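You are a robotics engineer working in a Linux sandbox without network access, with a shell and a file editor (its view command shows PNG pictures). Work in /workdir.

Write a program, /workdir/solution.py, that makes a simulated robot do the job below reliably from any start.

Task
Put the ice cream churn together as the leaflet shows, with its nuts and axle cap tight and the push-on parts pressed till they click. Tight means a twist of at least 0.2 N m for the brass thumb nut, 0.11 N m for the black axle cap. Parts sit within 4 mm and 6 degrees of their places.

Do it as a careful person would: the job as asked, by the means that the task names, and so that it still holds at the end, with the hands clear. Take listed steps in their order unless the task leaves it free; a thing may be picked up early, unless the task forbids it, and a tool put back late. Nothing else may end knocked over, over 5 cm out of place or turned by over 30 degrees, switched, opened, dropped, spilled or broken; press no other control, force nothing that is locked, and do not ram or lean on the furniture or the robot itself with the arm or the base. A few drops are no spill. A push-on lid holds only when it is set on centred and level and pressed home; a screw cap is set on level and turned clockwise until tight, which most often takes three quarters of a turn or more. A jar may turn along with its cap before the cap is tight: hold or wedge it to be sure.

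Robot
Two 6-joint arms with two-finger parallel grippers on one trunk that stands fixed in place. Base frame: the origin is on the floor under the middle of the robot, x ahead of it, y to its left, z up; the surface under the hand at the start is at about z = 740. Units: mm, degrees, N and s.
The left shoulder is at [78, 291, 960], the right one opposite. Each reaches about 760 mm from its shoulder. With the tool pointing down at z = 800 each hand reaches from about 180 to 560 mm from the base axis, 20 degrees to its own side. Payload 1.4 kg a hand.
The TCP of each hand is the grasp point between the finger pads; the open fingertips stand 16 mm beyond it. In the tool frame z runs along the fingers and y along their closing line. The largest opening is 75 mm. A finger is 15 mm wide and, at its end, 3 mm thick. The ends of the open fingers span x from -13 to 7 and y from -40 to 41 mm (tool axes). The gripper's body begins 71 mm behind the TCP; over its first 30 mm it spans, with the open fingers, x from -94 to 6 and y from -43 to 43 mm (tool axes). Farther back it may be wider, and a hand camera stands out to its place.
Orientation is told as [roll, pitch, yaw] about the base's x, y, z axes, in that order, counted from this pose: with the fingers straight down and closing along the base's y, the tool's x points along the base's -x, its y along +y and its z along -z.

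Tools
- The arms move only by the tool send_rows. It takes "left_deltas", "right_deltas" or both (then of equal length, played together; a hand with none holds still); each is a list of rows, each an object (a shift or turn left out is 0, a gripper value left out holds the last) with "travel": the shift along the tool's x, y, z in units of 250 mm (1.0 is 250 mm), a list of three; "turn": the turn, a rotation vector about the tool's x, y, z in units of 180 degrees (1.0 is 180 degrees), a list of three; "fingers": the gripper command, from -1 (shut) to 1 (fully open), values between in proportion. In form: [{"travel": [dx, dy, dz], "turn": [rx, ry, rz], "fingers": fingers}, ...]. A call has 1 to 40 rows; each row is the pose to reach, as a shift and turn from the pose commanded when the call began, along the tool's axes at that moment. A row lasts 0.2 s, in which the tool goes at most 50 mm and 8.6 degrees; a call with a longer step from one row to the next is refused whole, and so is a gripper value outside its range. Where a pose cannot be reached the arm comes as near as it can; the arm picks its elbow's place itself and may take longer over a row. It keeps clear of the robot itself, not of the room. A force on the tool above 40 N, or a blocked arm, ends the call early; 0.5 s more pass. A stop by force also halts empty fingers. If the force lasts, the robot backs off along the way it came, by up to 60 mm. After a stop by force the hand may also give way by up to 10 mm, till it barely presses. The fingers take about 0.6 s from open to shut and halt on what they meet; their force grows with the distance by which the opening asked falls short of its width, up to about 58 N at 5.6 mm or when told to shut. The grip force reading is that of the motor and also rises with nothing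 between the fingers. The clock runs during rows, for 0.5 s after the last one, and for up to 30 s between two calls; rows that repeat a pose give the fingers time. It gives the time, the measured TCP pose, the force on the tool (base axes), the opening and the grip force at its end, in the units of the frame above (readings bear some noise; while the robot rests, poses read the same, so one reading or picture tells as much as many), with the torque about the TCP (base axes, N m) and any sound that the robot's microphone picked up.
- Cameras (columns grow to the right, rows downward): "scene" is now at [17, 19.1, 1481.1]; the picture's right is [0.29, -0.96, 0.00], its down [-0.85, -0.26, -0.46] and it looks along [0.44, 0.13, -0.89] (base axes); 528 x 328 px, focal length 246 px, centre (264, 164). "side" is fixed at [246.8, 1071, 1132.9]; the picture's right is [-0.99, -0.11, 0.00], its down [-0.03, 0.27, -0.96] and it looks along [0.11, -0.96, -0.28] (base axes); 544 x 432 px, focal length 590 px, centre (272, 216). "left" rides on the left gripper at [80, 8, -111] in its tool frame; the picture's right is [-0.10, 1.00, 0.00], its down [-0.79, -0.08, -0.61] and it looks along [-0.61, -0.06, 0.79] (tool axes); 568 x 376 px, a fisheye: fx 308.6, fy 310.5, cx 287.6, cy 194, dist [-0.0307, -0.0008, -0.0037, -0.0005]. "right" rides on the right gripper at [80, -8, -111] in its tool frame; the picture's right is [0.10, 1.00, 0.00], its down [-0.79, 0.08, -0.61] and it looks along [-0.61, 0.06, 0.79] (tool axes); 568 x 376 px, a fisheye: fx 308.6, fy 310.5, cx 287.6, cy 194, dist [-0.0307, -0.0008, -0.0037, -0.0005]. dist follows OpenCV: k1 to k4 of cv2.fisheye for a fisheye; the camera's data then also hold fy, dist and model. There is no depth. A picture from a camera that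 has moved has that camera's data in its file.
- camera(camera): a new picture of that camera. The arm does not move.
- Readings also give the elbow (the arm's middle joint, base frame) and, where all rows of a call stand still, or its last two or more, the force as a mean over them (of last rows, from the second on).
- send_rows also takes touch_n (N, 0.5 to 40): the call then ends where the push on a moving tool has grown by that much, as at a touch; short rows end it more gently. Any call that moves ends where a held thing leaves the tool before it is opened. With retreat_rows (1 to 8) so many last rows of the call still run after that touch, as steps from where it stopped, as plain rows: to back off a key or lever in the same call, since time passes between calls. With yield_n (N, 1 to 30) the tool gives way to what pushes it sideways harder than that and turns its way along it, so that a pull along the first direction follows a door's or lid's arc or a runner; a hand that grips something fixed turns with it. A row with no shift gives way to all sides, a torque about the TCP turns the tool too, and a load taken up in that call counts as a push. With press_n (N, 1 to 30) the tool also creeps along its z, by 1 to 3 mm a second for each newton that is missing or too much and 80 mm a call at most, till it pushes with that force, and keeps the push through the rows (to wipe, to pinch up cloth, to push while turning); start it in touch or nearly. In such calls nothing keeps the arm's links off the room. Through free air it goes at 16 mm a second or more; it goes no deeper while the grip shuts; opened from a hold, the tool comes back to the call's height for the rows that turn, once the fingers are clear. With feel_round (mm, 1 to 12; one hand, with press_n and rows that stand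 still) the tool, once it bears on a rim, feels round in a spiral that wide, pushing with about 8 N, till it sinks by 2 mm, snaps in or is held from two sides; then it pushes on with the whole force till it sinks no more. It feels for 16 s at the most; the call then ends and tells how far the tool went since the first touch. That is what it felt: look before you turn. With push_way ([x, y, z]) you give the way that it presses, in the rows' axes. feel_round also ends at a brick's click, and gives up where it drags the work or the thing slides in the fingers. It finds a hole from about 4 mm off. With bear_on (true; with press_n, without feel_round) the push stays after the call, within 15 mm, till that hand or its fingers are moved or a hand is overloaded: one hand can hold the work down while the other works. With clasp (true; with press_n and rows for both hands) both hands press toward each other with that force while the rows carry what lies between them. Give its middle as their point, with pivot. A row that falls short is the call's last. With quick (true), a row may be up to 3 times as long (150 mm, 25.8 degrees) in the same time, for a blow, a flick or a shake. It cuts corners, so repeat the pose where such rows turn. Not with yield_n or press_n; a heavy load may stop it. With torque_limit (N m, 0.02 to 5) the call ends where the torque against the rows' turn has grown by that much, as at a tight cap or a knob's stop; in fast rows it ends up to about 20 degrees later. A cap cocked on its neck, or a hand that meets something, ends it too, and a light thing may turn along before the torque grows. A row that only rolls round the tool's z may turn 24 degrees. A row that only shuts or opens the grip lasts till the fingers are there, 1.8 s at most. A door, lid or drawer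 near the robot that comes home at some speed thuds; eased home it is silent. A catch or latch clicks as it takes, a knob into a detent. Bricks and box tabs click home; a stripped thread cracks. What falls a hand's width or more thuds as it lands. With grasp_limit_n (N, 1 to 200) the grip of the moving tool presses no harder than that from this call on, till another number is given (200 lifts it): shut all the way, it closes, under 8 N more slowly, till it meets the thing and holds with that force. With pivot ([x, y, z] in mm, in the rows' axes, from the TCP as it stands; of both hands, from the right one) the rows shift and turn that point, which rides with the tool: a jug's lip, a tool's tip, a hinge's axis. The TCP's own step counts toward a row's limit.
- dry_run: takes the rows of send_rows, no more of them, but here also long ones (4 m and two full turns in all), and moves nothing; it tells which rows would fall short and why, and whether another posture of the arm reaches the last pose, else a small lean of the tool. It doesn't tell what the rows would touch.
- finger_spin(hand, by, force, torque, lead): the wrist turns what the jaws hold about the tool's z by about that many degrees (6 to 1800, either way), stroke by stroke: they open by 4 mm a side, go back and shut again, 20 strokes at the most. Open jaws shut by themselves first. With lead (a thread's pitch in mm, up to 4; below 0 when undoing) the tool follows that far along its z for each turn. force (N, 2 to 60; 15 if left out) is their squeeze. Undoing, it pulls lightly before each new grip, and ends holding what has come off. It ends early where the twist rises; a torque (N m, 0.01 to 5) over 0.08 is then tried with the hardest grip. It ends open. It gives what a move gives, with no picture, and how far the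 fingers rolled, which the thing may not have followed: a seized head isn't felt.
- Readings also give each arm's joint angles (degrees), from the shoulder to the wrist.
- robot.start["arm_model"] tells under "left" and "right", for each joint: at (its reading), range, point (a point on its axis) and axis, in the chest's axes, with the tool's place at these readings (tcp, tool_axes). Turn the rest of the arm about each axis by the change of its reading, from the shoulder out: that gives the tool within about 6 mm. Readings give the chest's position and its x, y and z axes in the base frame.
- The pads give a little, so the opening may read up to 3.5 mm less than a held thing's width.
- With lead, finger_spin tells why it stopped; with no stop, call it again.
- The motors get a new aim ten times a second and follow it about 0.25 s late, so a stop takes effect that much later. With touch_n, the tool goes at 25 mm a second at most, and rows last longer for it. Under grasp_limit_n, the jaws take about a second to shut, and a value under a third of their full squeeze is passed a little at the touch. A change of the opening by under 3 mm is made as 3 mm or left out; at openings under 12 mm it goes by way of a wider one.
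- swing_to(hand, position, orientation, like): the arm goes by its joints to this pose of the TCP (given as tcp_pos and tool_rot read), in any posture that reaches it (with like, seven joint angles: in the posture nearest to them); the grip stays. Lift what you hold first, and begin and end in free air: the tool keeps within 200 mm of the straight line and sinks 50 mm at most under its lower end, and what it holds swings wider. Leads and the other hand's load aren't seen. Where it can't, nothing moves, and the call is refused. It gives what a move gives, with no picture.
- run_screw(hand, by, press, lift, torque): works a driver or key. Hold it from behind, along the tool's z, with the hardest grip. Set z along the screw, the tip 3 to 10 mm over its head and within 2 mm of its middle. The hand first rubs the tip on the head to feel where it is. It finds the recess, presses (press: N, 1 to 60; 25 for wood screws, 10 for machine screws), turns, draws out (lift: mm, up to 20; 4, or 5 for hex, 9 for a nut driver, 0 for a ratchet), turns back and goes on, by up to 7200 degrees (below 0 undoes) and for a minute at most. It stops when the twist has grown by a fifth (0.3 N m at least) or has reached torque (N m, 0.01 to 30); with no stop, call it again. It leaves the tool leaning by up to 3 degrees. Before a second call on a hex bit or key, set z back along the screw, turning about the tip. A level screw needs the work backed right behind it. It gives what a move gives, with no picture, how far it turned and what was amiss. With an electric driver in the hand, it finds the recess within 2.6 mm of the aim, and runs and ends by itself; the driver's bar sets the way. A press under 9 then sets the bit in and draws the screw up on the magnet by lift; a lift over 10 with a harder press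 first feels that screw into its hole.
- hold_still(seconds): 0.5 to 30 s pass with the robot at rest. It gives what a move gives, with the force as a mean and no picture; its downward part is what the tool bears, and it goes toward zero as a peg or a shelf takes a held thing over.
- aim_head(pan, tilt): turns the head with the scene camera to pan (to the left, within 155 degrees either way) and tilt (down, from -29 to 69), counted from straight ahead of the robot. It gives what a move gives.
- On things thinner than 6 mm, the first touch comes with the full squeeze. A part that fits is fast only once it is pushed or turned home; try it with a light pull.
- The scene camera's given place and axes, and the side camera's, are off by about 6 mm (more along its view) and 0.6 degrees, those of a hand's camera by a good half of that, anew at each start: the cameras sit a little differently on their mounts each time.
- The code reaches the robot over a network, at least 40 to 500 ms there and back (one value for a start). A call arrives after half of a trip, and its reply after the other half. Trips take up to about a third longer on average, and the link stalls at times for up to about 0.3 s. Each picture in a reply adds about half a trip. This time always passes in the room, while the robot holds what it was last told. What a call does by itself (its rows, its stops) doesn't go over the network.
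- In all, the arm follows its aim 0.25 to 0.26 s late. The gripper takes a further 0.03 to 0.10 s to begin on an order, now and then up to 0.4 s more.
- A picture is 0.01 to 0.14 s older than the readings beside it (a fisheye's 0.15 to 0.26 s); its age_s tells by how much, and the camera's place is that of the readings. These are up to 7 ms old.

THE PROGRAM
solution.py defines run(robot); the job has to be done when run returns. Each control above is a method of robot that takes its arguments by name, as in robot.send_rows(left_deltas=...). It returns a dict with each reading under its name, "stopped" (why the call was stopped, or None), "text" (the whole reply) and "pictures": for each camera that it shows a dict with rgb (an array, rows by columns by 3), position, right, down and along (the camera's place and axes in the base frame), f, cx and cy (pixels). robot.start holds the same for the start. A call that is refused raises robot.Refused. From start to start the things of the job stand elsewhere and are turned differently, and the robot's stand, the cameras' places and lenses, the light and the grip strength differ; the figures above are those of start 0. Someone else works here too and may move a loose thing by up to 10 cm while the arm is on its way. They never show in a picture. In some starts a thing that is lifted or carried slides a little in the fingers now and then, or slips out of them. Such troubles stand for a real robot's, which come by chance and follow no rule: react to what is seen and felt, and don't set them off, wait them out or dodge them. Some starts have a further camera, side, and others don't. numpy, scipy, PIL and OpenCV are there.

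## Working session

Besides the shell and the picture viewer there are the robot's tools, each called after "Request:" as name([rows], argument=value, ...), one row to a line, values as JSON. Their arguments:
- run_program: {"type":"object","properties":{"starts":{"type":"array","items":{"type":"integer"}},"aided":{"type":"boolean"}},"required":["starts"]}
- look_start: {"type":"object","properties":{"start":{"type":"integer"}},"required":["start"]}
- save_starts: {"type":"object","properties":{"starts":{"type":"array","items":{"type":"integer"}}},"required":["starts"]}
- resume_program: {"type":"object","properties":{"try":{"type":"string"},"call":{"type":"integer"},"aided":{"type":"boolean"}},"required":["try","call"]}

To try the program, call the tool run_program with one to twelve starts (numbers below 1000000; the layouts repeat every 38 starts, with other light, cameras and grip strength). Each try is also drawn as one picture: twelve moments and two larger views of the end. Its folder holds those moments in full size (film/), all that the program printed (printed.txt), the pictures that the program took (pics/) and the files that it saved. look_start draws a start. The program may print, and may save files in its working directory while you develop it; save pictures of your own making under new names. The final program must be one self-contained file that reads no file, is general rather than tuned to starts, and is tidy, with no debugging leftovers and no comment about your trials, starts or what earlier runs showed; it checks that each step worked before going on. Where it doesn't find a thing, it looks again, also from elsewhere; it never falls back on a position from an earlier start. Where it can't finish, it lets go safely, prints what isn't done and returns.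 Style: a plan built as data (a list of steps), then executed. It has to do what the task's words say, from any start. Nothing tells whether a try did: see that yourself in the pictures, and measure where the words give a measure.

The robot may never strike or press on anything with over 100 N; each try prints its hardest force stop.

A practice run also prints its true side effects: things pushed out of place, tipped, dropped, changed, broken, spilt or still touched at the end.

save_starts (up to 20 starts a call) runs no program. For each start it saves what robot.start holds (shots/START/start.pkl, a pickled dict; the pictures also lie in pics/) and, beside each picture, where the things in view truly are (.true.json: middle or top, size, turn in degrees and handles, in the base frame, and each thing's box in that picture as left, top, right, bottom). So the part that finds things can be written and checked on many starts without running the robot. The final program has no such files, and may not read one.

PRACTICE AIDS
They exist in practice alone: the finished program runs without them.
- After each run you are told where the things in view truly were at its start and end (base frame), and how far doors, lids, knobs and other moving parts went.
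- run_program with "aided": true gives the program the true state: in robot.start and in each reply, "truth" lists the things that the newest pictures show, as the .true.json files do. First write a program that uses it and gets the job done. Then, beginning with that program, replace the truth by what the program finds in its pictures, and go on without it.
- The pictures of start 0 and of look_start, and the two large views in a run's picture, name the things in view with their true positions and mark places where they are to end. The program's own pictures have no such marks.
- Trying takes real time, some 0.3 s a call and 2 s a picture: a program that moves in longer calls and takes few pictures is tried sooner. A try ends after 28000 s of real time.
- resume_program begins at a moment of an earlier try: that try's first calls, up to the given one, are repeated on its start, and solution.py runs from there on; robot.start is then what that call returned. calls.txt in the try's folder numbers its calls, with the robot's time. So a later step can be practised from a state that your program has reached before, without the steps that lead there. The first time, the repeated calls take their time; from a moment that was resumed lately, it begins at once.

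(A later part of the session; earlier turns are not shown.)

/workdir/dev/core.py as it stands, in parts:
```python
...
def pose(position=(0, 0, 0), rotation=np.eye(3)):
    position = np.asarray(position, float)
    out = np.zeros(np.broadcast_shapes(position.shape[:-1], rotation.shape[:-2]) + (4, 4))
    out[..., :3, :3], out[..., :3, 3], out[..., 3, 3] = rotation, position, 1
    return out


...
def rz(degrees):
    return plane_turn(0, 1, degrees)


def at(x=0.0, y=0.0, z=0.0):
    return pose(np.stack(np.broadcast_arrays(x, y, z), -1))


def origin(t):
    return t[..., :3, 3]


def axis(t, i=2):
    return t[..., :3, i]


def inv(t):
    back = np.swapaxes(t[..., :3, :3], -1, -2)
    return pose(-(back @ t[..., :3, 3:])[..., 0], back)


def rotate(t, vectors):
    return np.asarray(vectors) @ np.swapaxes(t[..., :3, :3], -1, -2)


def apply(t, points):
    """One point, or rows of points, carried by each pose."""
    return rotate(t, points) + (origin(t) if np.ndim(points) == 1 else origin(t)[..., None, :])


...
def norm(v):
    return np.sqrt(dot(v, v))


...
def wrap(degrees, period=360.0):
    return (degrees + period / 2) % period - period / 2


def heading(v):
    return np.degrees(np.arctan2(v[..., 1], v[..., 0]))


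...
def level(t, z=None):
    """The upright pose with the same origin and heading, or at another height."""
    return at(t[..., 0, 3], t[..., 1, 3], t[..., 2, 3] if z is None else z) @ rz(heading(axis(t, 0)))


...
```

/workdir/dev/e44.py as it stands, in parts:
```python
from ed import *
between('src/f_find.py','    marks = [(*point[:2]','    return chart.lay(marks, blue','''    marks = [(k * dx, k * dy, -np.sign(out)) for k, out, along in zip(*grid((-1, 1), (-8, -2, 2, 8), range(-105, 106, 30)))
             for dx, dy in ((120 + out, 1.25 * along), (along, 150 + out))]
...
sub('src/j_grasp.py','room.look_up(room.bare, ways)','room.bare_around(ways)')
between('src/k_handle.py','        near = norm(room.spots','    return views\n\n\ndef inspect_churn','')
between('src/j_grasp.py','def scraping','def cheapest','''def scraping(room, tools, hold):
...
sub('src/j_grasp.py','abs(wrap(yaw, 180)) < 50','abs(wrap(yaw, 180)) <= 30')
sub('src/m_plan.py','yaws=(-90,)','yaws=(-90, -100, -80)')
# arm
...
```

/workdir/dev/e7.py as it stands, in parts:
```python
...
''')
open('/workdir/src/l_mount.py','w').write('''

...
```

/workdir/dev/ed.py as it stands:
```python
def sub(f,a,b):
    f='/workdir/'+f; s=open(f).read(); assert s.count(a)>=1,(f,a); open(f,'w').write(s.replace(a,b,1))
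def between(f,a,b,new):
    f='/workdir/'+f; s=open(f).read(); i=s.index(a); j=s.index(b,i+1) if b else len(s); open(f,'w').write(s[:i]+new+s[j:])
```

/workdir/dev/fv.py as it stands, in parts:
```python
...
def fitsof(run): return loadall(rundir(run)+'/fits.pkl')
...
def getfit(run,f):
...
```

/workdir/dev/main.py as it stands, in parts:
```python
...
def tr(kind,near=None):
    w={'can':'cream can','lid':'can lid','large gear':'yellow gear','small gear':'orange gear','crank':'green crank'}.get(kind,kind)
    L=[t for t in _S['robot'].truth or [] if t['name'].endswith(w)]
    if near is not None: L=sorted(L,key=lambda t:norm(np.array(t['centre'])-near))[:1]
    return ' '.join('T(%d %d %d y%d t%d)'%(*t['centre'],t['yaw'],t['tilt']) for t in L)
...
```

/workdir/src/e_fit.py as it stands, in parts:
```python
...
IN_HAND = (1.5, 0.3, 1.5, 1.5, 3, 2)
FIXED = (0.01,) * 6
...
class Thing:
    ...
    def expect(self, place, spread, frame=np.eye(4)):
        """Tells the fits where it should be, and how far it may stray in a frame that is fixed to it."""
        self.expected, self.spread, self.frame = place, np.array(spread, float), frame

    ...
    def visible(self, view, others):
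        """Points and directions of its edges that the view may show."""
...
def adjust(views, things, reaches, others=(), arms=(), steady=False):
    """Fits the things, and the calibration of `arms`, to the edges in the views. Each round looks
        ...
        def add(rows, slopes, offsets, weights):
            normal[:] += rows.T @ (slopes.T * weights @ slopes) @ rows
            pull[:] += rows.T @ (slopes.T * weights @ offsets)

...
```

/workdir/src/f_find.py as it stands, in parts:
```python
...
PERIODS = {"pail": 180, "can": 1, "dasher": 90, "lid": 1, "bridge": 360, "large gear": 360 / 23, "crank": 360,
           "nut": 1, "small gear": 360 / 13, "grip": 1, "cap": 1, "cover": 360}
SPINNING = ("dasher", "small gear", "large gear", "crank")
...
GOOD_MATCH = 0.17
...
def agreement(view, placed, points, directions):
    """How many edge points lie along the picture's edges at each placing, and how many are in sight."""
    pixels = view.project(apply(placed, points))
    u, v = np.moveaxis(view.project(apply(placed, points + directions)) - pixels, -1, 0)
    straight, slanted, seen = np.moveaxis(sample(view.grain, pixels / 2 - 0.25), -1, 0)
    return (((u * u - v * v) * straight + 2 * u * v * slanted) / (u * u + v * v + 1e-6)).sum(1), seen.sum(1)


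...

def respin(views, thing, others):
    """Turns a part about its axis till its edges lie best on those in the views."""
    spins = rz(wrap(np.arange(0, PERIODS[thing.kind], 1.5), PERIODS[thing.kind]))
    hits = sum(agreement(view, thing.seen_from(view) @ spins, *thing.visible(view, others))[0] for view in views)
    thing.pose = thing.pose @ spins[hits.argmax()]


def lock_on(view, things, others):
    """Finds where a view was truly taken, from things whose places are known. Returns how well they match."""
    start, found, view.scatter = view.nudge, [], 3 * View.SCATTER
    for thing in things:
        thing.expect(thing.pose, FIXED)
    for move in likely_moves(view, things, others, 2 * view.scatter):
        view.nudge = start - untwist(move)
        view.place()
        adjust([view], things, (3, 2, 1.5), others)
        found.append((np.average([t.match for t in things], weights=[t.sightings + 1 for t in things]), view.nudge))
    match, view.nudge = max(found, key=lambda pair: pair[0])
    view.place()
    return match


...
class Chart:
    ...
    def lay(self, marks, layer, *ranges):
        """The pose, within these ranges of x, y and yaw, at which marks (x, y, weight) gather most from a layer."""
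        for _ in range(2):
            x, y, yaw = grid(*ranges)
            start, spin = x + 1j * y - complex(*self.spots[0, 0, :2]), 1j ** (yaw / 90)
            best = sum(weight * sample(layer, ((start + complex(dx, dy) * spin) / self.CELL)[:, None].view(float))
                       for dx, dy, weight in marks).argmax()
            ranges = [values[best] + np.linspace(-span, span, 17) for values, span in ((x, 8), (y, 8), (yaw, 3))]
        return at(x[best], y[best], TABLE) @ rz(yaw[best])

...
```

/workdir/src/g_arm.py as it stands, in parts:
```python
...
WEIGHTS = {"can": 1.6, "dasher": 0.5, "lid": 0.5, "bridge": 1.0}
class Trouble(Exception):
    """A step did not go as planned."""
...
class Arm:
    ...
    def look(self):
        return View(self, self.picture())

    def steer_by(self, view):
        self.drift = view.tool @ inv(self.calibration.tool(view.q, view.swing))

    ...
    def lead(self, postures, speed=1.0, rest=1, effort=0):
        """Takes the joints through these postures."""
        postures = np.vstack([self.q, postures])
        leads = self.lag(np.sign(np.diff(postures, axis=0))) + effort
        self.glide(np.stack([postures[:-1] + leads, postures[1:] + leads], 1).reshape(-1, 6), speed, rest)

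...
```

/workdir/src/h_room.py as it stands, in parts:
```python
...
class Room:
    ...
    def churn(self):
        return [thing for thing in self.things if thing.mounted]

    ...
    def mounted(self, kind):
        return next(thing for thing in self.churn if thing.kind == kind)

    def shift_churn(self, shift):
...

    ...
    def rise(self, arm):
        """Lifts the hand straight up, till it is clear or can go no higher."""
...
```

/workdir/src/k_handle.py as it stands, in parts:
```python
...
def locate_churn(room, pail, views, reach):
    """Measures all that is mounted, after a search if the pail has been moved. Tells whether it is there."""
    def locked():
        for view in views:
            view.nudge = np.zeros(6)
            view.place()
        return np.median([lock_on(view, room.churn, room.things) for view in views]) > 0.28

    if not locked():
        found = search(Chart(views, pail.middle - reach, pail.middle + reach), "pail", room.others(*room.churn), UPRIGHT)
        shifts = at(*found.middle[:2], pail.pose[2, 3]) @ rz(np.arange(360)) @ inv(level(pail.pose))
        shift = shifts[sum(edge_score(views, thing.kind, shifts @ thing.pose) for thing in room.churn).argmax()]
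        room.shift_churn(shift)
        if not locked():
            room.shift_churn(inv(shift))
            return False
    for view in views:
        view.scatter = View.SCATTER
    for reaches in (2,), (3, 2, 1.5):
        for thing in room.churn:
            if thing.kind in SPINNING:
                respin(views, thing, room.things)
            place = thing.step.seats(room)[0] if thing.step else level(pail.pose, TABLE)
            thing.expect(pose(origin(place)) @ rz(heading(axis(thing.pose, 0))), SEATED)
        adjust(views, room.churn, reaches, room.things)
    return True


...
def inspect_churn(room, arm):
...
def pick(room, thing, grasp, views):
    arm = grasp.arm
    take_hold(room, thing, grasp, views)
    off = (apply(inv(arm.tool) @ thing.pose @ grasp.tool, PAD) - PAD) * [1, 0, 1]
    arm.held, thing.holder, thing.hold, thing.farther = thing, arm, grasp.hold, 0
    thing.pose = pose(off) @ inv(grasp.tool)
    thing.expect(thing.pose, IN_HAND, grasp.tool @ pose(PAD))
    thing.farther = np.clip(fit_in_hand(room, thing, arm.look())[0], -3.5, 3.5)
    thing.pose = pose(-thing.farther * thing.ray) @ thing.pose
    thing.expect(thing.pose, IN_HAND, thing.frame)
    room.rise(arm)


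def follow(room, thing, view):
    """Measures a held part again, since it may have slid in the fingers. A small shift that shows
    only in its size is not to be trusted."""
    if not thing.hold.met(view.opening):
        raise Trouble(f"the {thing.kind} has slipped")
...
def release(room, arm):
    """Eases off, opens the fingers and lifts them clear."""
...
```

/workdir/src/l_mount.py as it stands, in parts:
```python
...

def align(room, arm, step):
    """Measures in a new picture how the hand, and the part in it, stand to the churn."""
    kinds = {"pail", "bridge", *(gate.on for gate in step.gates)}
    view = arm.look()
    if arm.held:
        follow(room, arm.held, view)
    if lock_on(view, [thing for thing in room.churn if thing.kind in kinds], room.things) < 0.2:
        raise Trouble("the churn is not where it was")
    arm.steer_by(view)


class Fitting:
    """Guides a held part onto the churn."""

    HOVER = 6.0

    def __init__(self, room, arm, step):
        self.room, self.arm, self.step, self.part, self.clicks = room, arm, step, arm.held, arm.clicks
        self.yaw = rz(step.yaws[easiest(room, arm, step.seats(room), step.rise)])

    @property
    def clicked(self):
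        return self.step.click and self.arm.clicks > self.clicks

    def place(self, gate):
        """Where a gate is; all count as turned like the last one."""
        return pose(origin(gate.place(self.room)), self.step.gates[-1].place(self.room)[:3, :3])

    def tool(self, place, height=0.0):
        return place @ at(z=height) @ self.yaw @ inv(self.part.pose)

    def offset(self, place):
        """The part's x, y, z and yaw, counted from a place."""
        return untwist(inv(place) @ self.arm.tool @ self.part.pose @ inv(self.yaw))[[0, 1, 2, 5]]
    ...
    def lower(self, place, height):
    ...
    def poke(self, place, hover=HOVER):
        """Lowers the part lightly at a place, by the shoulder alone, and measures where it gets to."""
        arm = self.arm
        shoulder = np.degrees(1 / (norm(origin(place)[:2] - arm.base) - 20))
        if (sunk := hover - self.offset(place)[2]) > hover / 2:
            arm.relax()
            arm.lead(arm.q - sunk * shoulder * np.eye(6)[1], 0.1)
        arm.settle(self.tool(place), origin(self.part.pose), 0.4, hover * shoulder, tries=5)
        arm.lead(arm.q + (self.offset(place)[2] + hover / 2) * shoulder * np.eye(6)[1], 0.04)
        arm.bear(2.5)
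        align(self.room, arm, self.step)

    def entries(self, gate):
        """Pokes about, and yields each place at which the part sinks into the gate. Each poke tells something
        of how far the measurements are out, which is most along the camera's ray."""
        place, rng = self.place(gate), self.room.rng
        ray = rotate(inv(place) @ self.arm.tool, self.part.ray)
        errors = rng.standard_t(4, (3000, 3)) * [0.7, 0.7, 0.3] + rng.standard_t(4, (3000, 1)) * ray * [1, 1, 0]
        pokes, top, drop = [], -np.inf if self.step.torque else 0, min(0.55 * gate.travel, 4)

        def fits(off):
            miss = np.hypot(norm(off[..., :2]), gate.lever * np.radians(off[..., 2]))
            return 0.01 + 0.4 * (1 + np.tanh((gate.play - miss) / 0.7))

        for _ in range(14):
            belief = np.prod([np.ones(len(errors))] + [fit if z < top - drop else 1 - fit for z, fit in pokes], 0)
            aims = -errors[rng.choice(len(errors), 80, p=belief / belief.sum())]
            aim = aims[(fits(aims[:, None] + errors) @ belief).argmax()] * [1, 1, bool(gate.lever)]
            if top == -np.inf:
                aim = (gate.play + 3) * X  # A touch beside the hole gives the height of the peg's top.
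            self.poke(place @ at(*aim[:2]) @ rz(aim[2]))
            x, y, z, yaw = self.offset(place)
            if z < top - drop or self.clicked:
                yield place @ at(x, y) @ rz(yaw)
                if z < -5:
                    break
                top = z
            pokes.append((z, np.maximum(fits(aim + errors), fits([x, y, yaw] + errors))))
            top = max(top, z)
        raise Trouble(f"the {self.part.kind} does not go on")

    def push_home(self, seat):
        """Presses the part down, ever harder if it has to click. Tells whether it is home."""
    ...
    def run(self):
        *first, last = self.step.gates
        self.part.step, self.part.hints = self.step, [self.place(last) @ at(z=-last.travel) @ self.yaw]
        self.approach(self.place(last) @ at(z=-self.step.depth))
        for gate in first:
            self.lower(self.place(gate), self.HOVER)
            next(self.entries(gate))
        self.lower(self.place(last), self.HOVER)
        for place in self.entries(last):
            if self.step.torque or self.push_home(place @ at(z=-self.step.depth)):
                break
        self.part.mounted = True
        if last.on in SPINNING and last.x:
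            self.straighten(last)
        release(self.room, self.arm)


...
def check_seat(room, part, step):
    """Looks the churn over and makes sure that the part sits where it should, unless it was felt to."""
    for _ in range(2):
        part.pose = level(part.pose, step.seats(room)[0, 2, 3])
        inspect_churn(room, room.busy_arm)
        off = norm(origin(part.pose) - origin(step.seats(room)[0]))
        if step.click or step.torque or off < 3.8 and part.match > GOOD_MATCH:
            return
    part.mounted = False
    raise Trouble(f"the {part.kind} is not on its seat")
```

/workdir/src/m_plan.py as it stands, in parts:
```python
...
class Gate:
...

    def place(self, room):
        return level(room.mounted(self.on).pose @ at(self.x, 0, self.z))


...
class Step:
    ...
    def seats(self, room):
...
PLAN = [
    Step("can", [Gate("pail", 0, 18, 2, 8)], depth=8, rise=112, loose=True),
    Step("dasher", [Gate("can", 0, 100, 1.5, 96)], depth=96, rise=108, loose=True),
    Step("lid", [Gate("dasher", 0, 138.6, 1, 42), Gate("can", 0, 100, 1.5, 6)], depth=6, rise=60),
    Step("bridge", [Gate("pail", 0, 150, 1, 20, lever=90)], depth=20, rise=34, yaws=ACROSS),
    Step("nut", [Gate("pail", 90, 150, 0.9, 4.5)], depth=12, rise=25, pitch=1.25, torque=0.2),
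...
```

```bash
cd /workdir/dev && cat > e45.py <<'E'
from ed import *
between('src/f_find.py','def respin','def lock_on','''def respin(views, things, others, span):
    """Turns things about the first one's axis, within a span, till their edges lie best on those in the views."""
    spins = things[0].pose @ rz(wrap(np.arange(0, span), span)) @ inv(things[0].pose)
    hits = sum(agreement(view, inv(view.camera) @ spins @ thing.pose, *thing.visible(view, others))[0]
               for view, thing in itertools.product(views, things))
    for thing in things:
        thing.pose = spins[hits.argmax()] @ thing.pose


''')
sub('src/k_handle.py','respin(views, thing, room.things)','respin(views, [thing], room.things, PERIODS[thing.kind])')
sub('src/k_handle.py','''    for reaches in (2,), (3, 2, 1.5):
''','''    for reaches in (2,), (3, 2, 1.5):
        respin(views, room.churn, room.things, 50)
''')
sub('src/k_handle.py','''    thing.expect(thing.pose, IN_HAND, thing.frame)
    room.rise(arm)
''','''    thing.expect(thing.pose, IN_HAND, thing.frame)
    low = arm.q
    room.rise(arm)
    if thing.kind not in WEIGHTS and arm.reply[arm.name + "_contact_force"][2] < -4.7:
        arm.lead(low, 0.1)
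        release(room, arm)
        raise Trouble(f"something came along with the {thing.kind}")
''')
between('src/l_mount.py','def align','class Fitting','''def align(room, arm, step):
    """Measures in a new picture how the hand, and the part in it, stand to the churn."""
    kinds = {"pail", "bridge", "cover", *(gate.on for gate in step.gates if not gate.swings)}
    view, firm = arm.look(), [thing for thing in room.churn if thing.kind in kinds]
    if arm.held:
        follow(room, arm.held, view)
    if lock_on(view, firm, room.things) < 0.2:
        raise Trouble("the churn is not where it was")
    if step.gates[-1].swings:
        lever = room.mounted(step.gates[-1].on)
        respin([view], [lever], room.things, 24)
        lever.expect(lever.pose, (*FIXED[:5], 4))
        adjust([view], firm + [lever], (3, 2, 1.5), room.things)
    arm.steer_by(view)


''')
sub('src/m_plan.py','''    def place(self, room):
        return level''','''    @property
    def swings(self):
        return self.on in SPINNING and self.x != 0

    def place(self, room):
        return level''')
sub('src/l_mount.py','if last.on in SPINNING and last.x:','if last.swings:')
sub('src/l_mount.py','arm.lead(arm.q + (self.offset(place)[2] + hover / 2) * shoulder * np.eye(6)[1], 0.04)','arm.lead(arm.q + ((self.offset(place)[2] + hover / 2) * shoulder + 0.3) * np.eye(6)[1], 0.04)')
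between('src/l_mount.py','            if top == -np.inf:','        raise Trouble(f"the {self.part.kind} does not go on")','''            if top == -np.inf:
                aim = 6 * closing * [1, 1, 0]  # A touch beside the hole gives the height of the peg's top.
            self.poke(place @ at(*aim[:2]) @ rz(aim[2]))
            place = self.place(gate)
            x, y, z, yaw = self.offset(place)
            if z < top - drop and np.hypot(x, y) < 7 or self.clicked:
                yield place @ at(x, y) @ rz(yaw)
                if z < -5:
                    break
                top = z
            if top > -np.inf or np.hypot(x, y) > 3:
                pokes.append((z, np.maximum(fits(aim + errors), fits([x, y, yaw] + errors))))
                top = max(top, z)
''')
sub('src/l_mount.py','ray = rotate(inv(place) @ self.arm.tool, self.part.ray)','ray, closing = rotate(inv(place) @ self.arm.tool, np.array([self.part.ray, Y]))')
between('src/l_mount.py','        for gate in first:','        for place in self.entries(last)','''        for gate in first:
            self.lower(self.place(gate), self.HOVER + 3)
            next(self.entries(gate))
        self.lower(self.place(last), self.HOVER + 3)
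''')
between('src/l_mount.py','    for _ in range(2):\n        part.pose = level','    part.mounted = False','''    seat = origin(step.seats(room)[0])
    for start in origin(part.pose), seat:
        part.pose = level(pose(start, part.pose[:3, :3]), seat[2])
        inspect_churn(room, room.busy_arm)
        off = norm(origin(part.pose) - origin(step.seats(room)[0]))
        if step.click or step.torque or off < 3.8 and part.match > GOOD_MATCH:
            return
''')
E
python3 e45.py; cat > t48.py <<'E'
from fv import *
import multiprocessing as mp
class R(Room):
    def __init__(s,T): s.things=T
def f(s):
    run=f'034_{s}'; F={}
    for e in fitsof(run):
        if e['by']=='locate_churn': F[e['views'][-1]['n']]=e
    o=[]; rng=np.random.default_rng(s); seen=set()
    for n,e in F.items():
        cnt=sum(t['fit'] for t in e['things'])
        if cnt in seen or cnt not in(1,2,3,4,5,7,10): continue
        seen.add(cnt); row=[]
        for d in (0,rng.uniform(4,10),-rng.uniform(10,22)):
            V,T=getfit(run,e); T.sort(key=lambda t:t.kind!='pail'); nuts=0
            for t in T:
                t.mounted=t.fit
                if t.fit and t.kind!='pail': t.step=min([p for p in PLAN if p.part==t.kind],key=lambda p:abs(p.gates[-1].x-apply(inv(T[0].pose),t.middle)[0]))
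            room=R(T); p=T[0]; room.shift_churn(p.pose@rz(d)@inv(p.pose)); t0=time.time()
            ok=locate_churn(room,p,V,200); tr=[t for v in V for t in v.truth if 'pail' in t['name']][-1]
            row.append('%d%s'%(round(wrap(heading(axis(p.pose,0))-tr['yaw'],180)),'' if ok else 'X'))
        o.append(f'{cnt}:'+','.join(row))
    print(s,*o,'%.1f'%(time.time()-t0),flush=True)
with mp.Pool(2) as p: p.map(f,[30,0,1,4,7,15,19,22,24,27,34,37],1)
E
time python3 t48.py
```

```text
30 1:0,0,0 2:0,0,0 3:0,0,0 4:0,0,0 0.7
0 1:0,-1,-1 2:0,0,0 3:0,0,0 4:0,0,0 5:0,0,0 7:0,0,0 10:0,0,0 2.4
1 1:0,0,0 2:0,0,0 3:0,0,0 4:0,0,0 5:0,0,0 7:0,0,0 10:0,6X,0 2.4
4 1:0,0,0 2:0,0,0 3:0,0,0 4:0,0,0 5:0,0,0 7:0,9X,0 1.9
7 1:-1,-1,0 2:0,0,0 3:0,0,0 4:0,0,0 5:0,0,0 7:0,0,0 10:0,6X,-15X 2.0
15 1:-1,-1,-1 2:0,0,0 3:0,0,0 4:0,0,0 5:0,0,0 7:0,9X,-20X 10:0,0,0 2.8
19 1:1,1,1 2:1,1,1 3:1,1,1 4:1,1,1 5:1,1,1 7:0,0,0 10:0,7X,-17X 2.1
22 1:0,0,0 2:0,0,0 3:0,0,0 4:0,0,0 5:0,0,0 2.0
27 1:0,0,0 2:0,-1,0 3:-1,-1,-1 4:0,0,0 5:-1,-1,-1 7:0,0,0 1.2
24 1:-1,-1,-1 2:0,0,0 3:0,0,0 4:0,0,0 5:0,0,0 7:0,0,-15X 10:0,0,0 2.8
34 1:0,0,0 2:0,0,0 3:0,0,0 4:0,0,0 5:0,0,0 1.7
37 1:0,0,0 2:0,0,0 3:0,0,0 4:0,0,0 5:0,0,0 7:0,0,0 10:0,5X,-12X 2.2
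real	1m58.763s
user	3m33.601s
sys	0m1.641s
```

```bash
cd /workdir && ls && wc -l src/* && cat src/f_find.py src/h_room.py
```

```text
build.py
dev
mont.py
pics
runs
shots
solution.py
src
src_old1
src_old2
src_old3
start0
tools_truth.py
v
   126 src/a_geom.py
   111 src/b_kin.py
   133 src/c_view.py
   204 src/d_shape.py
   162 src/e_fit.py
   257 src/f_find.py
   188 src/g_arm.py
   157 src/h_room.py
    54 src/i_survey.py
   223 src/j_grasp.py
   233 src/k_handle.py
   218 src/l_mount.py
   117 src/m_plan.py
  2183 total


# ---------------------------------------------------------------- finding things

# Ranges of hue, saturation and lightness, from the logarithms of red / green, blue / green and green.
ANY_HUE = (-188, 172)
GREEN = (-185, -125), (0.2, 9), (0, 9)
BLUE = (105, 172), (0.1, 9), (0, 9)
WOOD = (-100, -15), (0.11, 9), (0, 9)
PAPER = ANY_HUE, (0, 0.11), (4.9, 9)
GLARE = ANY_HUE, (0, 0.11), (5.35, 9)
TINTS = {"pail": GREEN, "can": None, "dasher": None, "lid": None, "bridge": GREEN,
         "large gear": ((-92, -76), (0.5, 9), (0, 9)), "crank": GREEN, "nut": ((-86, -64), (0.5, 9), (0, 9)),
         "small gear": ((-64, -36), (0.65, 9), (0, 9)), "grip": ((-22, 15), (0.45, 9), (0, 9)),
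         "cap": (ANY_HUE, (0, 0.4), (0, 4.3)), "cover": None}
# By how many degrees each part can be turned about its axis and look the same.
PERIODS = {"pail": 180, "can": 1, "dasher": 90, "lid": 1, "bridge": 360, "large gear": 360 / 23, "crank": 360,
           "nut": 1, "small gear": 360 / 13, "grip": 1, "cap": 1, "cover": 360}
SPINNING = ("dasher", "small gear", "large gear", "crank")
UPRIGHT, LYING = RESTS = rx([0, 90])
GOOD_MATCH = 0.17


def tinted(rgb, tint):
    red, green, blue = np.moveaxis(np.log(rgb + np.float32(6)), -1, 0)
    hue = (np.degrees(np.arctan2(blue - green, red - green)) + 188) % 360 - 188
    values = hue, np.hypot(red - green, blue - green), green
    return np.all([(low <= value) & (value <= high) for value, (low, high) in zip(values, tint)], 0)


def tint_share(views, points, tint, farthest=600):
    """For each point, the share of the views that show it in this tint."""
    hits, count = np.zeros((2,) + points.shape[:-1], np.float32)
    for view in views:
        p = apply(np.float32(inv(view.camera)), np.float32(points))
        near = (norm(p) < farthest) & (p[..., 2] > 0.45 * norm(p))
        pixels = view.project(p[near])
        seen = sample(view.clear, pixels)
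        hits[near] += seen * tinted(sample(view.smooth, pixels), tint)
        count[near] += seen
    return hits / (count + 0.3)


@cache
def sketch(kind, direction):
    """A few of a part's edges as they show from one direction."""
    shape = SHAPES[kind]
    way = unit(np.array(np.unravel_index(direction, (5, 5, 5))) - 1.97)
    edges = shape.outline(shape.centre + 350 * way)
    edges = edges if edges.size else shape.edges.transpose(1, 0, 2)
    return np.float32(edges[:, np.int32(np.arange(64) * 0.618034 % 1 * edges.shape[1])])


def agreement(view, placed, points, directions):
    """How many edge points lie along the picture's edges at each placing, and how many are in sight."""
    pixels = view.project(apply(placed, points))
    u, v = np.moveaxis(view.project(apply(placed, points + directions)) - pixels, -1, 0)
    straight, slanted, seen = np.moveaxis(sample(view.grain, pixels / 2 - 0.25), -1, 0)
    return (((u * u - v * v) * straight + 2 * u * v * slanted) / (u * u + v * v + 1e-6)).sum(1), seen.sum(1)


def edge_score(views, kind, poses):
    """How well the pictures' edges run along those of a part at each of the poses."""
    shape, tally = SHAPES[kind], np.zeros((2, len(poses)))
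    for view in views:
        middle = apply(inv(view.camera), apply(poses, shape.centre))
        near = np.flatnonzero((norm(middle) < 450 + 2 * shape.radius) & (middle[:, 2] > 0.55 * norm(middle)))
        if len(near):
            placed = np.float32(inv(view.camera) @ poses[near])
            ways = np.int32(np.round(2 * unit(origin(inv(placed)) - shape.centre))) + 2
            keys, which = np.unique(ways @ [25, 5, 1], return_inverse=True)
            tally[:, near] += agreement(view, placed, *np.stack([sketch(kind, key) for key in keys], 1)[:, which])
    return tally[0] / (tally[1] + 64)


def likely_moves(view, things, others, spread, frame=np.eye(4)):
    """Small moves of the things before the camera that lay their edges on the picture's. They are drawn
    with a spread in a frame that is given in the camera's; the first one leaves all as it is."""
    edges = [(thing.seen_from(view), *thing.visible(view, others)) for thing in things]
    edges = np.concatenate([[apply(placed, points), rotate(placed, ways)] for placed, points, ways in edges], 1)
    edges = edges[:, sample(view.clear, view.project(edges[0])) > 0]
    edges, best, rng = np.float32(edges[:, ::edges.shape[1] // 160 + 1]), np.zeros((1, 6)), np.random.default_rng(2)
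    for size in (1, 0.5, 0.25, 0.12):
        tries = (best[:, None] + size * rng.normal(0, spread, (len(best), 600 // len(best), 6))).reshape(-1, 6)
        hits, count = agreement(view, np.float32(frame @ twist(tries) @ inv(frame)), *edges)
        best = tries[np.argsort(0.002 * norm(tries / spread) ** 2 - hits / (count + 20))[:6]]
    return frame @ twist([0 * best[0], best[0]]) @ inv(frame)


def respin(views, things, others, span):
    """Turns things about the first one's axis, within a span, till their edges lie best on those in the views."""
    spins = things[0].pose @ rz(wrap(np.arange(0, span), span)) @ inv(things[0].pose)
    hits = sum(agreement(view, inv(view.camera) @ spins @ thing.pose, *thing.visible(view, others))[0]
               for view, thing in itertools.product(views, things))
    for thing in things:
        thing.pose = spins[hits.argmax()] @ thing.pose


def lock_on(view, things, others):
    """Finds where a view was truly taken, from things whose places are known. Returns how well they match."""
    start, found, view.scatter = view.nudge, [], 3 * View.SCATTER
    for thing in things:
        thing.expect(thing.pose, FIXED)
    for move in likely_moves(view, things, others, 2 * view.scatter):
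        view.nudge = start - untwist(move)
        view.place()
        adjust([view], things, (3, 2, 1.5), others)
        found.append((np.average([t.match for t in things], weights=[t.sightings + 1 for t in things]), view.nudge))
    match, view.nudge = max(found, key=lambda pair: pair[0])
    view.place()
    return match


def best_apart(poses, scores, count, gap):
    """The best poses that differ from each other by the gap (mm, on a 30 mm lever)."""
    marks, scores, chosen = apply(poses, 30 * np.eye(3)).reshape(-1, 9), scores.copy(), []
    for _ in range(count):
        chosen.append(scores.argmax())
        scores[norm(marks - marks[chosen[-1]]) < gap * 1.7] -= 9
    return poses[chosen]


class Chart:
    """What some views show of a patch of the table, as seen from straight above, level by level."""

    CELL, STOREY, MARGIN = 3.0, 8.0, 50

    def __init__(self, views, low, high):
        self.views, self.levels = views, {}
        x, y = np.meshgrid(*[np.arange(a, b, self.CELL, np.float32) for a, b in zip(low[:2], high[:2])])
        self.spots = np.stack([x, y, 0 * x], -1)

    def padded(self, layer):
        return np.pad(cv2.GaussianBlur(layer, (0, 0), 0.7), self.MARGIN)

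    def shifted(self, layer, by):
        column, row = np.int32(np.round(by[:2] / self.CELL)) + self.MARGIN
        return layer[row:row + self.spots.shape[0], column:column + self.spots.shape[1]]

    def edges(self, z):
        level = round((z - TABLE - 4) / self.STOREY) * self.STOREY + TABLE + 4
        if level not in self.levels:
            total = 0
            for view in self.views:
                p = apply(np.float32(inv(view.camera) @ at(z=level)), self.spots)
                pixels = view.project(p)
                clear = sample(view.clear, pixels) * (norm(p) < 600)
                total = total + grain(sample(view.smooth, pixels) // 2, cv2.erode(clear, None))
            self.levels[level] = [self.padded(total[..., i] / (total[..., 2] + 1.5)) for i in (0, 1)]
        return self.levels[level]

    def lay(self, marks, layer, *ranges):
        """The pose, within these ranges of x, y and yaw, at which marks (x, y, weight) gather most from a layer."""
        for _ in range(2):
            x, y, yaw = grid(*ranges)
            start, spin = x + 1j * y - complex(*self.spots[0, 0, :2]), 1j ** (yaw / 90)
            best = sum(weight * sample(layer, ((start + complex(dx, dy) * spin) / self.CELL)[:, None].view(float))
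                       for dx, dy, weight in marks).argmax()
            ranges = [values[best] + np.linspace(-span, span, 17) for values, span in ((x, 8), (y, 8), (yaw, 3))]
        return at(x[best], y[best], TABLE) @ rz(yaw[best])

    def guesses(self, kind, rest, known):
        """Poses in which a part that rests this way up may well stand."""
        shape = SHAPES[kind]
        rest = rest @ pose(-shape.centre)
        rest = at(z=TABLE + 6 - apply(rest, shape.hull)[:, 2].min()) @ rest
        points, directions = sketch(kind, np.int32(np.round(2 * rest[2, :3]) + 2) @ [25, 5, 1])
        core = apply(rest, shape.core[:24])
        colour = self.padded(tint_share(self.views, self.spots + np.median(core[:, 2]) * UP, TINTS[kind])) if TINTS[kind] else None
        poses, scores = [], []
        for spin in rz(np.arange(0, PERIODS[kind] if rest[2, 2] ** 2 > 0.5 else 360, 7.5)):
            score = 0
            for p, (u, v, _) in zip(apply(spin @ rest, points[:40]), rotate(spin @ rest, directions)):
                straight, slanted = (self.shifted(layer, p) for layer in self.edges(p[2]))
                score = score + straight * np.float32((u * u - v * v) / 40) + slanted * np.float32(u * v / 20)
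            if colour is not None:
                for p in apply(spin, core):
                    score = score + self.shifted(colour, p) * np.float32(0.5 / len(core))
                for p in apply(rz(np.arange(0, 360, 30)), (shape.radius + 8) * X):
                    score = score - self.shifted(colour, p) * np.float32(0.5 / 12)
            peaks = (score >= cv2.dilate(score, np.ones((5, 5)))) & (score > 0.3 * score.max())
            poses.append(pose(self.spots[peaks]) @ spin @ rest)
            scores.append(score[peaks])
        poses, scores = np.concatenate(poses), np.concatenate(scores)
        best = np.argsort(-scores)[:3000]
        for other in known:
            best = best[other.distance(apply(poses[best], shape.centre)) > 12]
        return best_apart(poses[best], scores[best], 12, 10) if len(best) else poses[:0]


def search(chart, kind, known, rest, hints=()):
    """The likeliest pose of a part on the chart, with its match."""
    shape, views, rng = SHAPES[kind], chart.views, np.random.default_rng(1)

    def colour(poses):
        return tint_share(views, apply(poses, shape.core[:20]), TINTS[kind]).mean(-1) if TINTS[kind] else 0.8

    def score(poses):
        askew = wrap(angle(axis(poses), UP), 90) / 45
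        return (edge_score(views, kind, poses) + 0.15) * (colour(poses) + 0.2) * (1 - 0.4 * askew ** 2)

    poses = chart.guesses(kind, rest, known)
    if not len(poses):
        return Thing(kind, np.eye(4))
    tilt = min(10, 300 / shape.radius)
    for size, count in (1, 12), (0.8, 8), (0.6, 6), (0.45, 5), (0.3, 4), (0.2, 4):
        moves = rng.normal(size=(len(poses), 50, 6)) * [1.5, 1.5, 3, 10 if kind == "bridge" else tilt, tilt, tilt] * size
        moves[:, 0] = 0
        tries = poses[:, None] @ pose(shape.centre) @ twist(moves) @ pose(-shape.centre)
        scores = score(tries.reshape(-1, 4, 4)).reshape(len(poses), -1)
        elite = np.take_along_axis(moves, np.argsort(-scores)[:, :5, None], 1)
        poses = poses @ pose(shape.centre) @ twist(np.average(elite, 1, [6, 3, 2, 1, 1])) @ pose(-shape.centre)
        poses = best_apart(poses, scores.max(1), count, 4)
    twins = [origin(other.pose) for other in known if other.kind == kind]
    hints = [hint for hint in hints if all(norm(origin(hint) - twin) > 12 for twin in twins)]
    found = [Thing(kind, place) for place in [*poses, *hints]]
    for thing in found:
        adjust(views, [thing], (4, 3, 2, 1.5), known, steady=True)
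        thing.match *= (colour(thing.pose) + 0.2) * thing.sightings / (thing.sightings + 0.5 * len(shape.hull))
    return max(found, key=lambda thing: thing.match)


def find_again(chart, thing, known, need=GOOD_MATCH):
    """Looks for a loose part, which most likely rests the same way up as before. Tells whether it is there."""
    same, other = RESTS if thing.pose[2, 2] > 0.7 else RESTS[::-1]
    found = search(chart, thing.kind, known, same, [thing.pose, *thing.hints])
    if found.match < 1.5 * GOOD_MATCH:
        tipped = search(chart, thing.kind, known, other)
        found = tipped if tipped.match > 1.35 * max(found.match, need) else found
    if found.match > need:
        thing.pose = found.pose
    return found.match > need


def find_leaflet(chart):
    """The leaflet shows on the table as a long pale strip with wood before it."""
    pale = np.subtract(*[tint_share(chart.views, chart.spots + (TABLE + 4) * UP, tint, 800) for tint in (PAPER, WOOD)])
    marks = [(dx, dy, np.sign(dx)) for dx in (-8, 8, -20, 20) for dy in range(-200, 201, 50)]
    marks += [(10, k * dy, weight) for k in (-1, 1) for dy, weight in ((203, 2), (222, -2), (240, -2), (270, -2))]
    return Thing("leaflet", chart.lay(marks, pale, range(450, 950, 8), range(-300, 500, 8), range(-30, 31, 3)))


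def find_board(chart):
    """The pose of the blue board, whose rim stands in the way of the fingers."""
    blue = np.subtract(*[tint_share(chart.views, chart.spots + (BOARD - 2) * UP, tint) for tint in (BLUE, WOOD)])
    marks = [(k * dx, k * dy, -np.sign(out)) for k, out, along in zip(*grid((-1, 1), (-8, -2, 2, 8), range(-105, 106, 30)))
             for dx, dy in ((120 + out, 1.25 * along), (along, 150 + out))]
    return chart.lay(marks, blue, range(250, 700, 8), range(-450, 100, 8), range(0, 180, 3))


def bare_table(chart):
    """For each cell of the chart, how far it is from the boards and from the table's edge."""
    wood, glare = (tint_share(chart.views, chart.spots + TABLE * UP, tint) for tint in (WOOD, GLARE))
    bare = np.uint8(cv2.blur(wood + glare, (3, 3)) > 0.35)
    bare = cv2.morphologyEx(bare, cv2.MORPH_OPEN, np.ones((23, 23)))
    bare = cv2.morphologyEx(bare, cv2.MORPH_CLOSE, np.ones((29, 29)))
    return chart.CELL * cv2.distanceTransform(np.pad(bare * (wood.mean(0) > 0.25), 1), cv2.DIST_L2, 5)[1:-1, 1:-1]


# ---------------------------------------------------------------- keeping clear, and looking

class Room:
    """The arms and everything known to stand around them.

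    For each of the `spots` on the table, `bare` tells how far the bare table reaches around it. `board` is
    the pose of the blue board, and `workplace` is where the pail was last found to stand well.
    """

    def __init__(self, robot):
        self.arms = []
        self.arms += [Arm(robot, name, self.arms) for name in SIDES]
        self.things, self.rng = [], np.random.default_rng(0)
        self.spots = self.bare = self.board = None
        self.workplace = np.zeros(3)

    @property
    def churn(self):
        return [thing for thing in self.things if thing.mounted]

    @property
    def busy_arm(self):
        return max(self.arms, key=lambda arm: norm(arm.q - Arm.PARKED))

    def mounted(self, kind):
        return next(thing for thing in self.churn if thing.kind == kind)

    def shift_churn(self, shift):
        for thing in self.churn:
            thing.pose = shift @ thing.pose

    def others(self, *things):
        return [other for other in self.things if other not in things and not other.holder]

    def chart(self, views):
        chart = Chart(views, (150, -650), (880, 750))
        self.spots, self.bare, self.board = chart.spots, bare_table(chart), find_board(chart)
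        return chart

    def bare_around(self, points):
        return sample(self.bare, (points[..., :2] - self.spots[0, 0, :2]) / Chart.CELL)

    def board_around(self, points):
        """How far the blue board reaches around each point; negative beside it."""
        return ([120, 150] - abs(apply(inv(self.board), points)[..., :2])).min(-1)

    def clearance(self, arm, tools, opening=None, spare=(), load=True):
        """Least gap between the arm, with what it holds, and the things not spared. The gap of the
        upper parts counts less, since they are less surely placed."""
        frames = links(arm.side, np.nan_to_num(joints_for(arm.side, tools)))
        balls = hand_balls(arm.opening if opening is None else opening)
        if arm.held and load:
            hull = arm.held.shape.hull
            hull = apply(arm.held.pose, hull[::len(hull) // 70 + 1])
            balls = np.r_[balls, np.c_[hull, np.zeros(len(hull))]]
        forearm = np.linspace(origin(frames[2]), origin(frames[3]), 6, axis=-2)
        points = np.concatenate([apply(tools, balls[:, :3]), forearm], -2)
        radii = np.r_[balls[:, 3] + 4 * (balls[:, 2] < -50), [50] * 6]
        body = [norm(np.maximum(points[..., ::2] - [155, 880], 0)) - 18, norm(points[..., :2]) - 45,
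                norm(points[..., :2] - [60, -300 * arm.side]) - 70, points[..., 1] - WALL]
        gaps = np.min(body, 0) - radii
        gaps = np.minimum(gaps, points[..., 2] - np.where((radii < 3) & ("table" in spare), TABLE, BOARD + radii))
        for thing in self.things:
            if thing not in spare and not thing.holder:
                near = norm(points - thing.middle) < thing.shape.radius + radii + 25
                if near.any():
                    gaps[near] = np.minimum(gaps[near], thing.distance(points[near]) - np.broadcast_to(radii, near.shape)[near])
        return gaps.min(-1)

    def gap_at(self, arm, q):
        return self.clearance(arm, arm.calibration.tool(q))

    def passable(self, arm, a, b, gaps):
        """Whether the way between two postures keeps clear; near its ends their own gaps will do."""
        length = norm((b - a) * [8, 8, 6, 4, 3, 2])
        gone = np.linspace(0, length, int(length / 12) + 3)
        need = [np.interp(far, (0, 50, 160), (min(gap - 0.5, 6), np.clip(gap - 0.5, 2, 8), 15))
                for gap, far in zip(gaps, (gone, gone[::-1]))]
        return (self.gap_at(arm, np.linspace(a, b, len(gone))) >= np.minimum(*need)).all()

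    def route(self, arm, goal):
        if joint_margin(goal) < -3:
            raise Trouble("a pose is out of reach")
        ends = np.array([arm.q, goal])
        gaps = self.gap_at(arm, ends)
        if self.passable(arm, *ends, gaps):
            return [goal]
        for size in (3, 6, 10, 15, 22, 30):
            stops = []
            for end, gap in zip(ends, gaps):
                near = end + size * self.rng.normal([0, -1, 0, 0, 0, 0], [0.5, 0.5, 0.8, 1, 0.3, 0.3], (16, 6))
                tool = links(arm.side, end)[-1]
                near = np.r_[joints_for(arm.side, np.array([at(z=5 * size) @ tool, tool @ at(z=-5 * size)])), near]
                near = near[joint_margin(near) > 1]
                stops.append([q for q in near[self.gap_at(arm, near) > 20][:5] if self.passable(arm, end, q, (gap, 20))])
            for a, b in sorted(itertools.product(*stops), key=lambda pair: norm(pair[0] - pair[1])):
                if self.passable(arm, a, b, (20, 20)):
                    return [a, b, goal]
        raise Trouble("no clear way was found")

    def go(self, arm, goal, rest=1):
        """Moves to a posture along a clear way."""
        way, arm.drift = self.route(arm, goal), np.eye(4)
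        arm.move(way, 0.7 if arm.held else 1, rest)

    def make_way(self, arm=None):
        """Parks all arms but this one."""
        for other in self.arms:
            if other is not arm and norm(other.q - Arm.PARKED) > 5:
                self.go(other, Arm.PARKED)

    def rise(self, arm):
        """Lifts the hand straight up, till it is clear or can go no higher."""
        tools = at(z=np.arange(10, 150, 10)) @ arm.tool
        way = arm.joints(tools)
        if count := (np.minimum.accumulate(joint_margin(way)) > 0).sum():
            arm.lead(way[:1 + np.minimum(self.clearance(arm, tools[:count]), 25).argmax()], 0.2)

    def viewpoints(self, arm, marks, distance, count, like):
        """Clear postures, not far from `like`, that show the marks from different sides."""
        n, middle, mount = 3000, marks.mean(0), arm.calibration.mount
        out = heading(middle - [60, 300 * arm.side, 0])
        lean = rz(out) @ ry(-self.rng.uniform(-10, 45, n)) @ rx(self.rng.normal(0, 12, n))
        facing = lean @ rz(self.rng.uniform(-115, 115, n)) @ ry(180) @ pose(rotation=mount[:3, :3])
        ray = unit(np.c_[self.rng.normal(0, 0.15, n), self.rng.uniform(-0.45, 0.05, n), np.ones(n)])
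        cameras = pose(middle) @ facing @ pose(-ray * distance * self.rng.uniform(0.9, 1.35, (n, 1)))
        q = arm.calibration.rough_joints(cameras @ inv(mount))
        ways = unit(origin(cameras) - middle)
        keep = np.flatnonzero((joint_margin(q) > 3) & (ways[:, 2] > 0.4))[:400]
        keep = keep[self.gap_at(arm, q[keep]) > 20]
        if not len(keep):
            raise Trouble("there is no place to look from")
        q, cameras, ways = q[keep], cameras[keep], ways[keep]
        p = apply(inv(cameras), marks).reshape(-1, 3)
        lens = View(arm, arm.lens)
        seen = sample(lens.clear, lens.project(p)) > 0
        for thing in self.things:
            if thing.holder is arm:
                seen &= ~thing.shape.hides(apply(inv(thing.pose) @ mount, p), origin(inv(thing.pose) @ mount))
            elif not thing.holder and thing.kind != "cover":
                eyes = np.repeat(origin(inv(thing.pose) @ cameras), len(marks), 0)
                seen &= ~thing.shape.hides(np.tile(apply(inv(thing.pose), marks), (len(q), 1)), eyes)
        merit = 3 * seen.reshape(len(q), -1).mean(1) - norm(q - like) / 120 - norm(origin(cameras) - middle) / distance
        chosen = []
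        for _ in range(count):
            chosen.append(merit.argmax())
            merit = merit - 1.2 * np.exp(-(angle(ways, ways[chosen[-1]]) / 28) ** 2)
        return q[chosen[::-1]]

    def look_at(self, arm, marks, distance, count, like):
        views = []
        for q in self.viewpoints(arm, marks, distance, count, like):
            self.go(arm, q, rest=3)
            views.append(arm.look())
        return views
```

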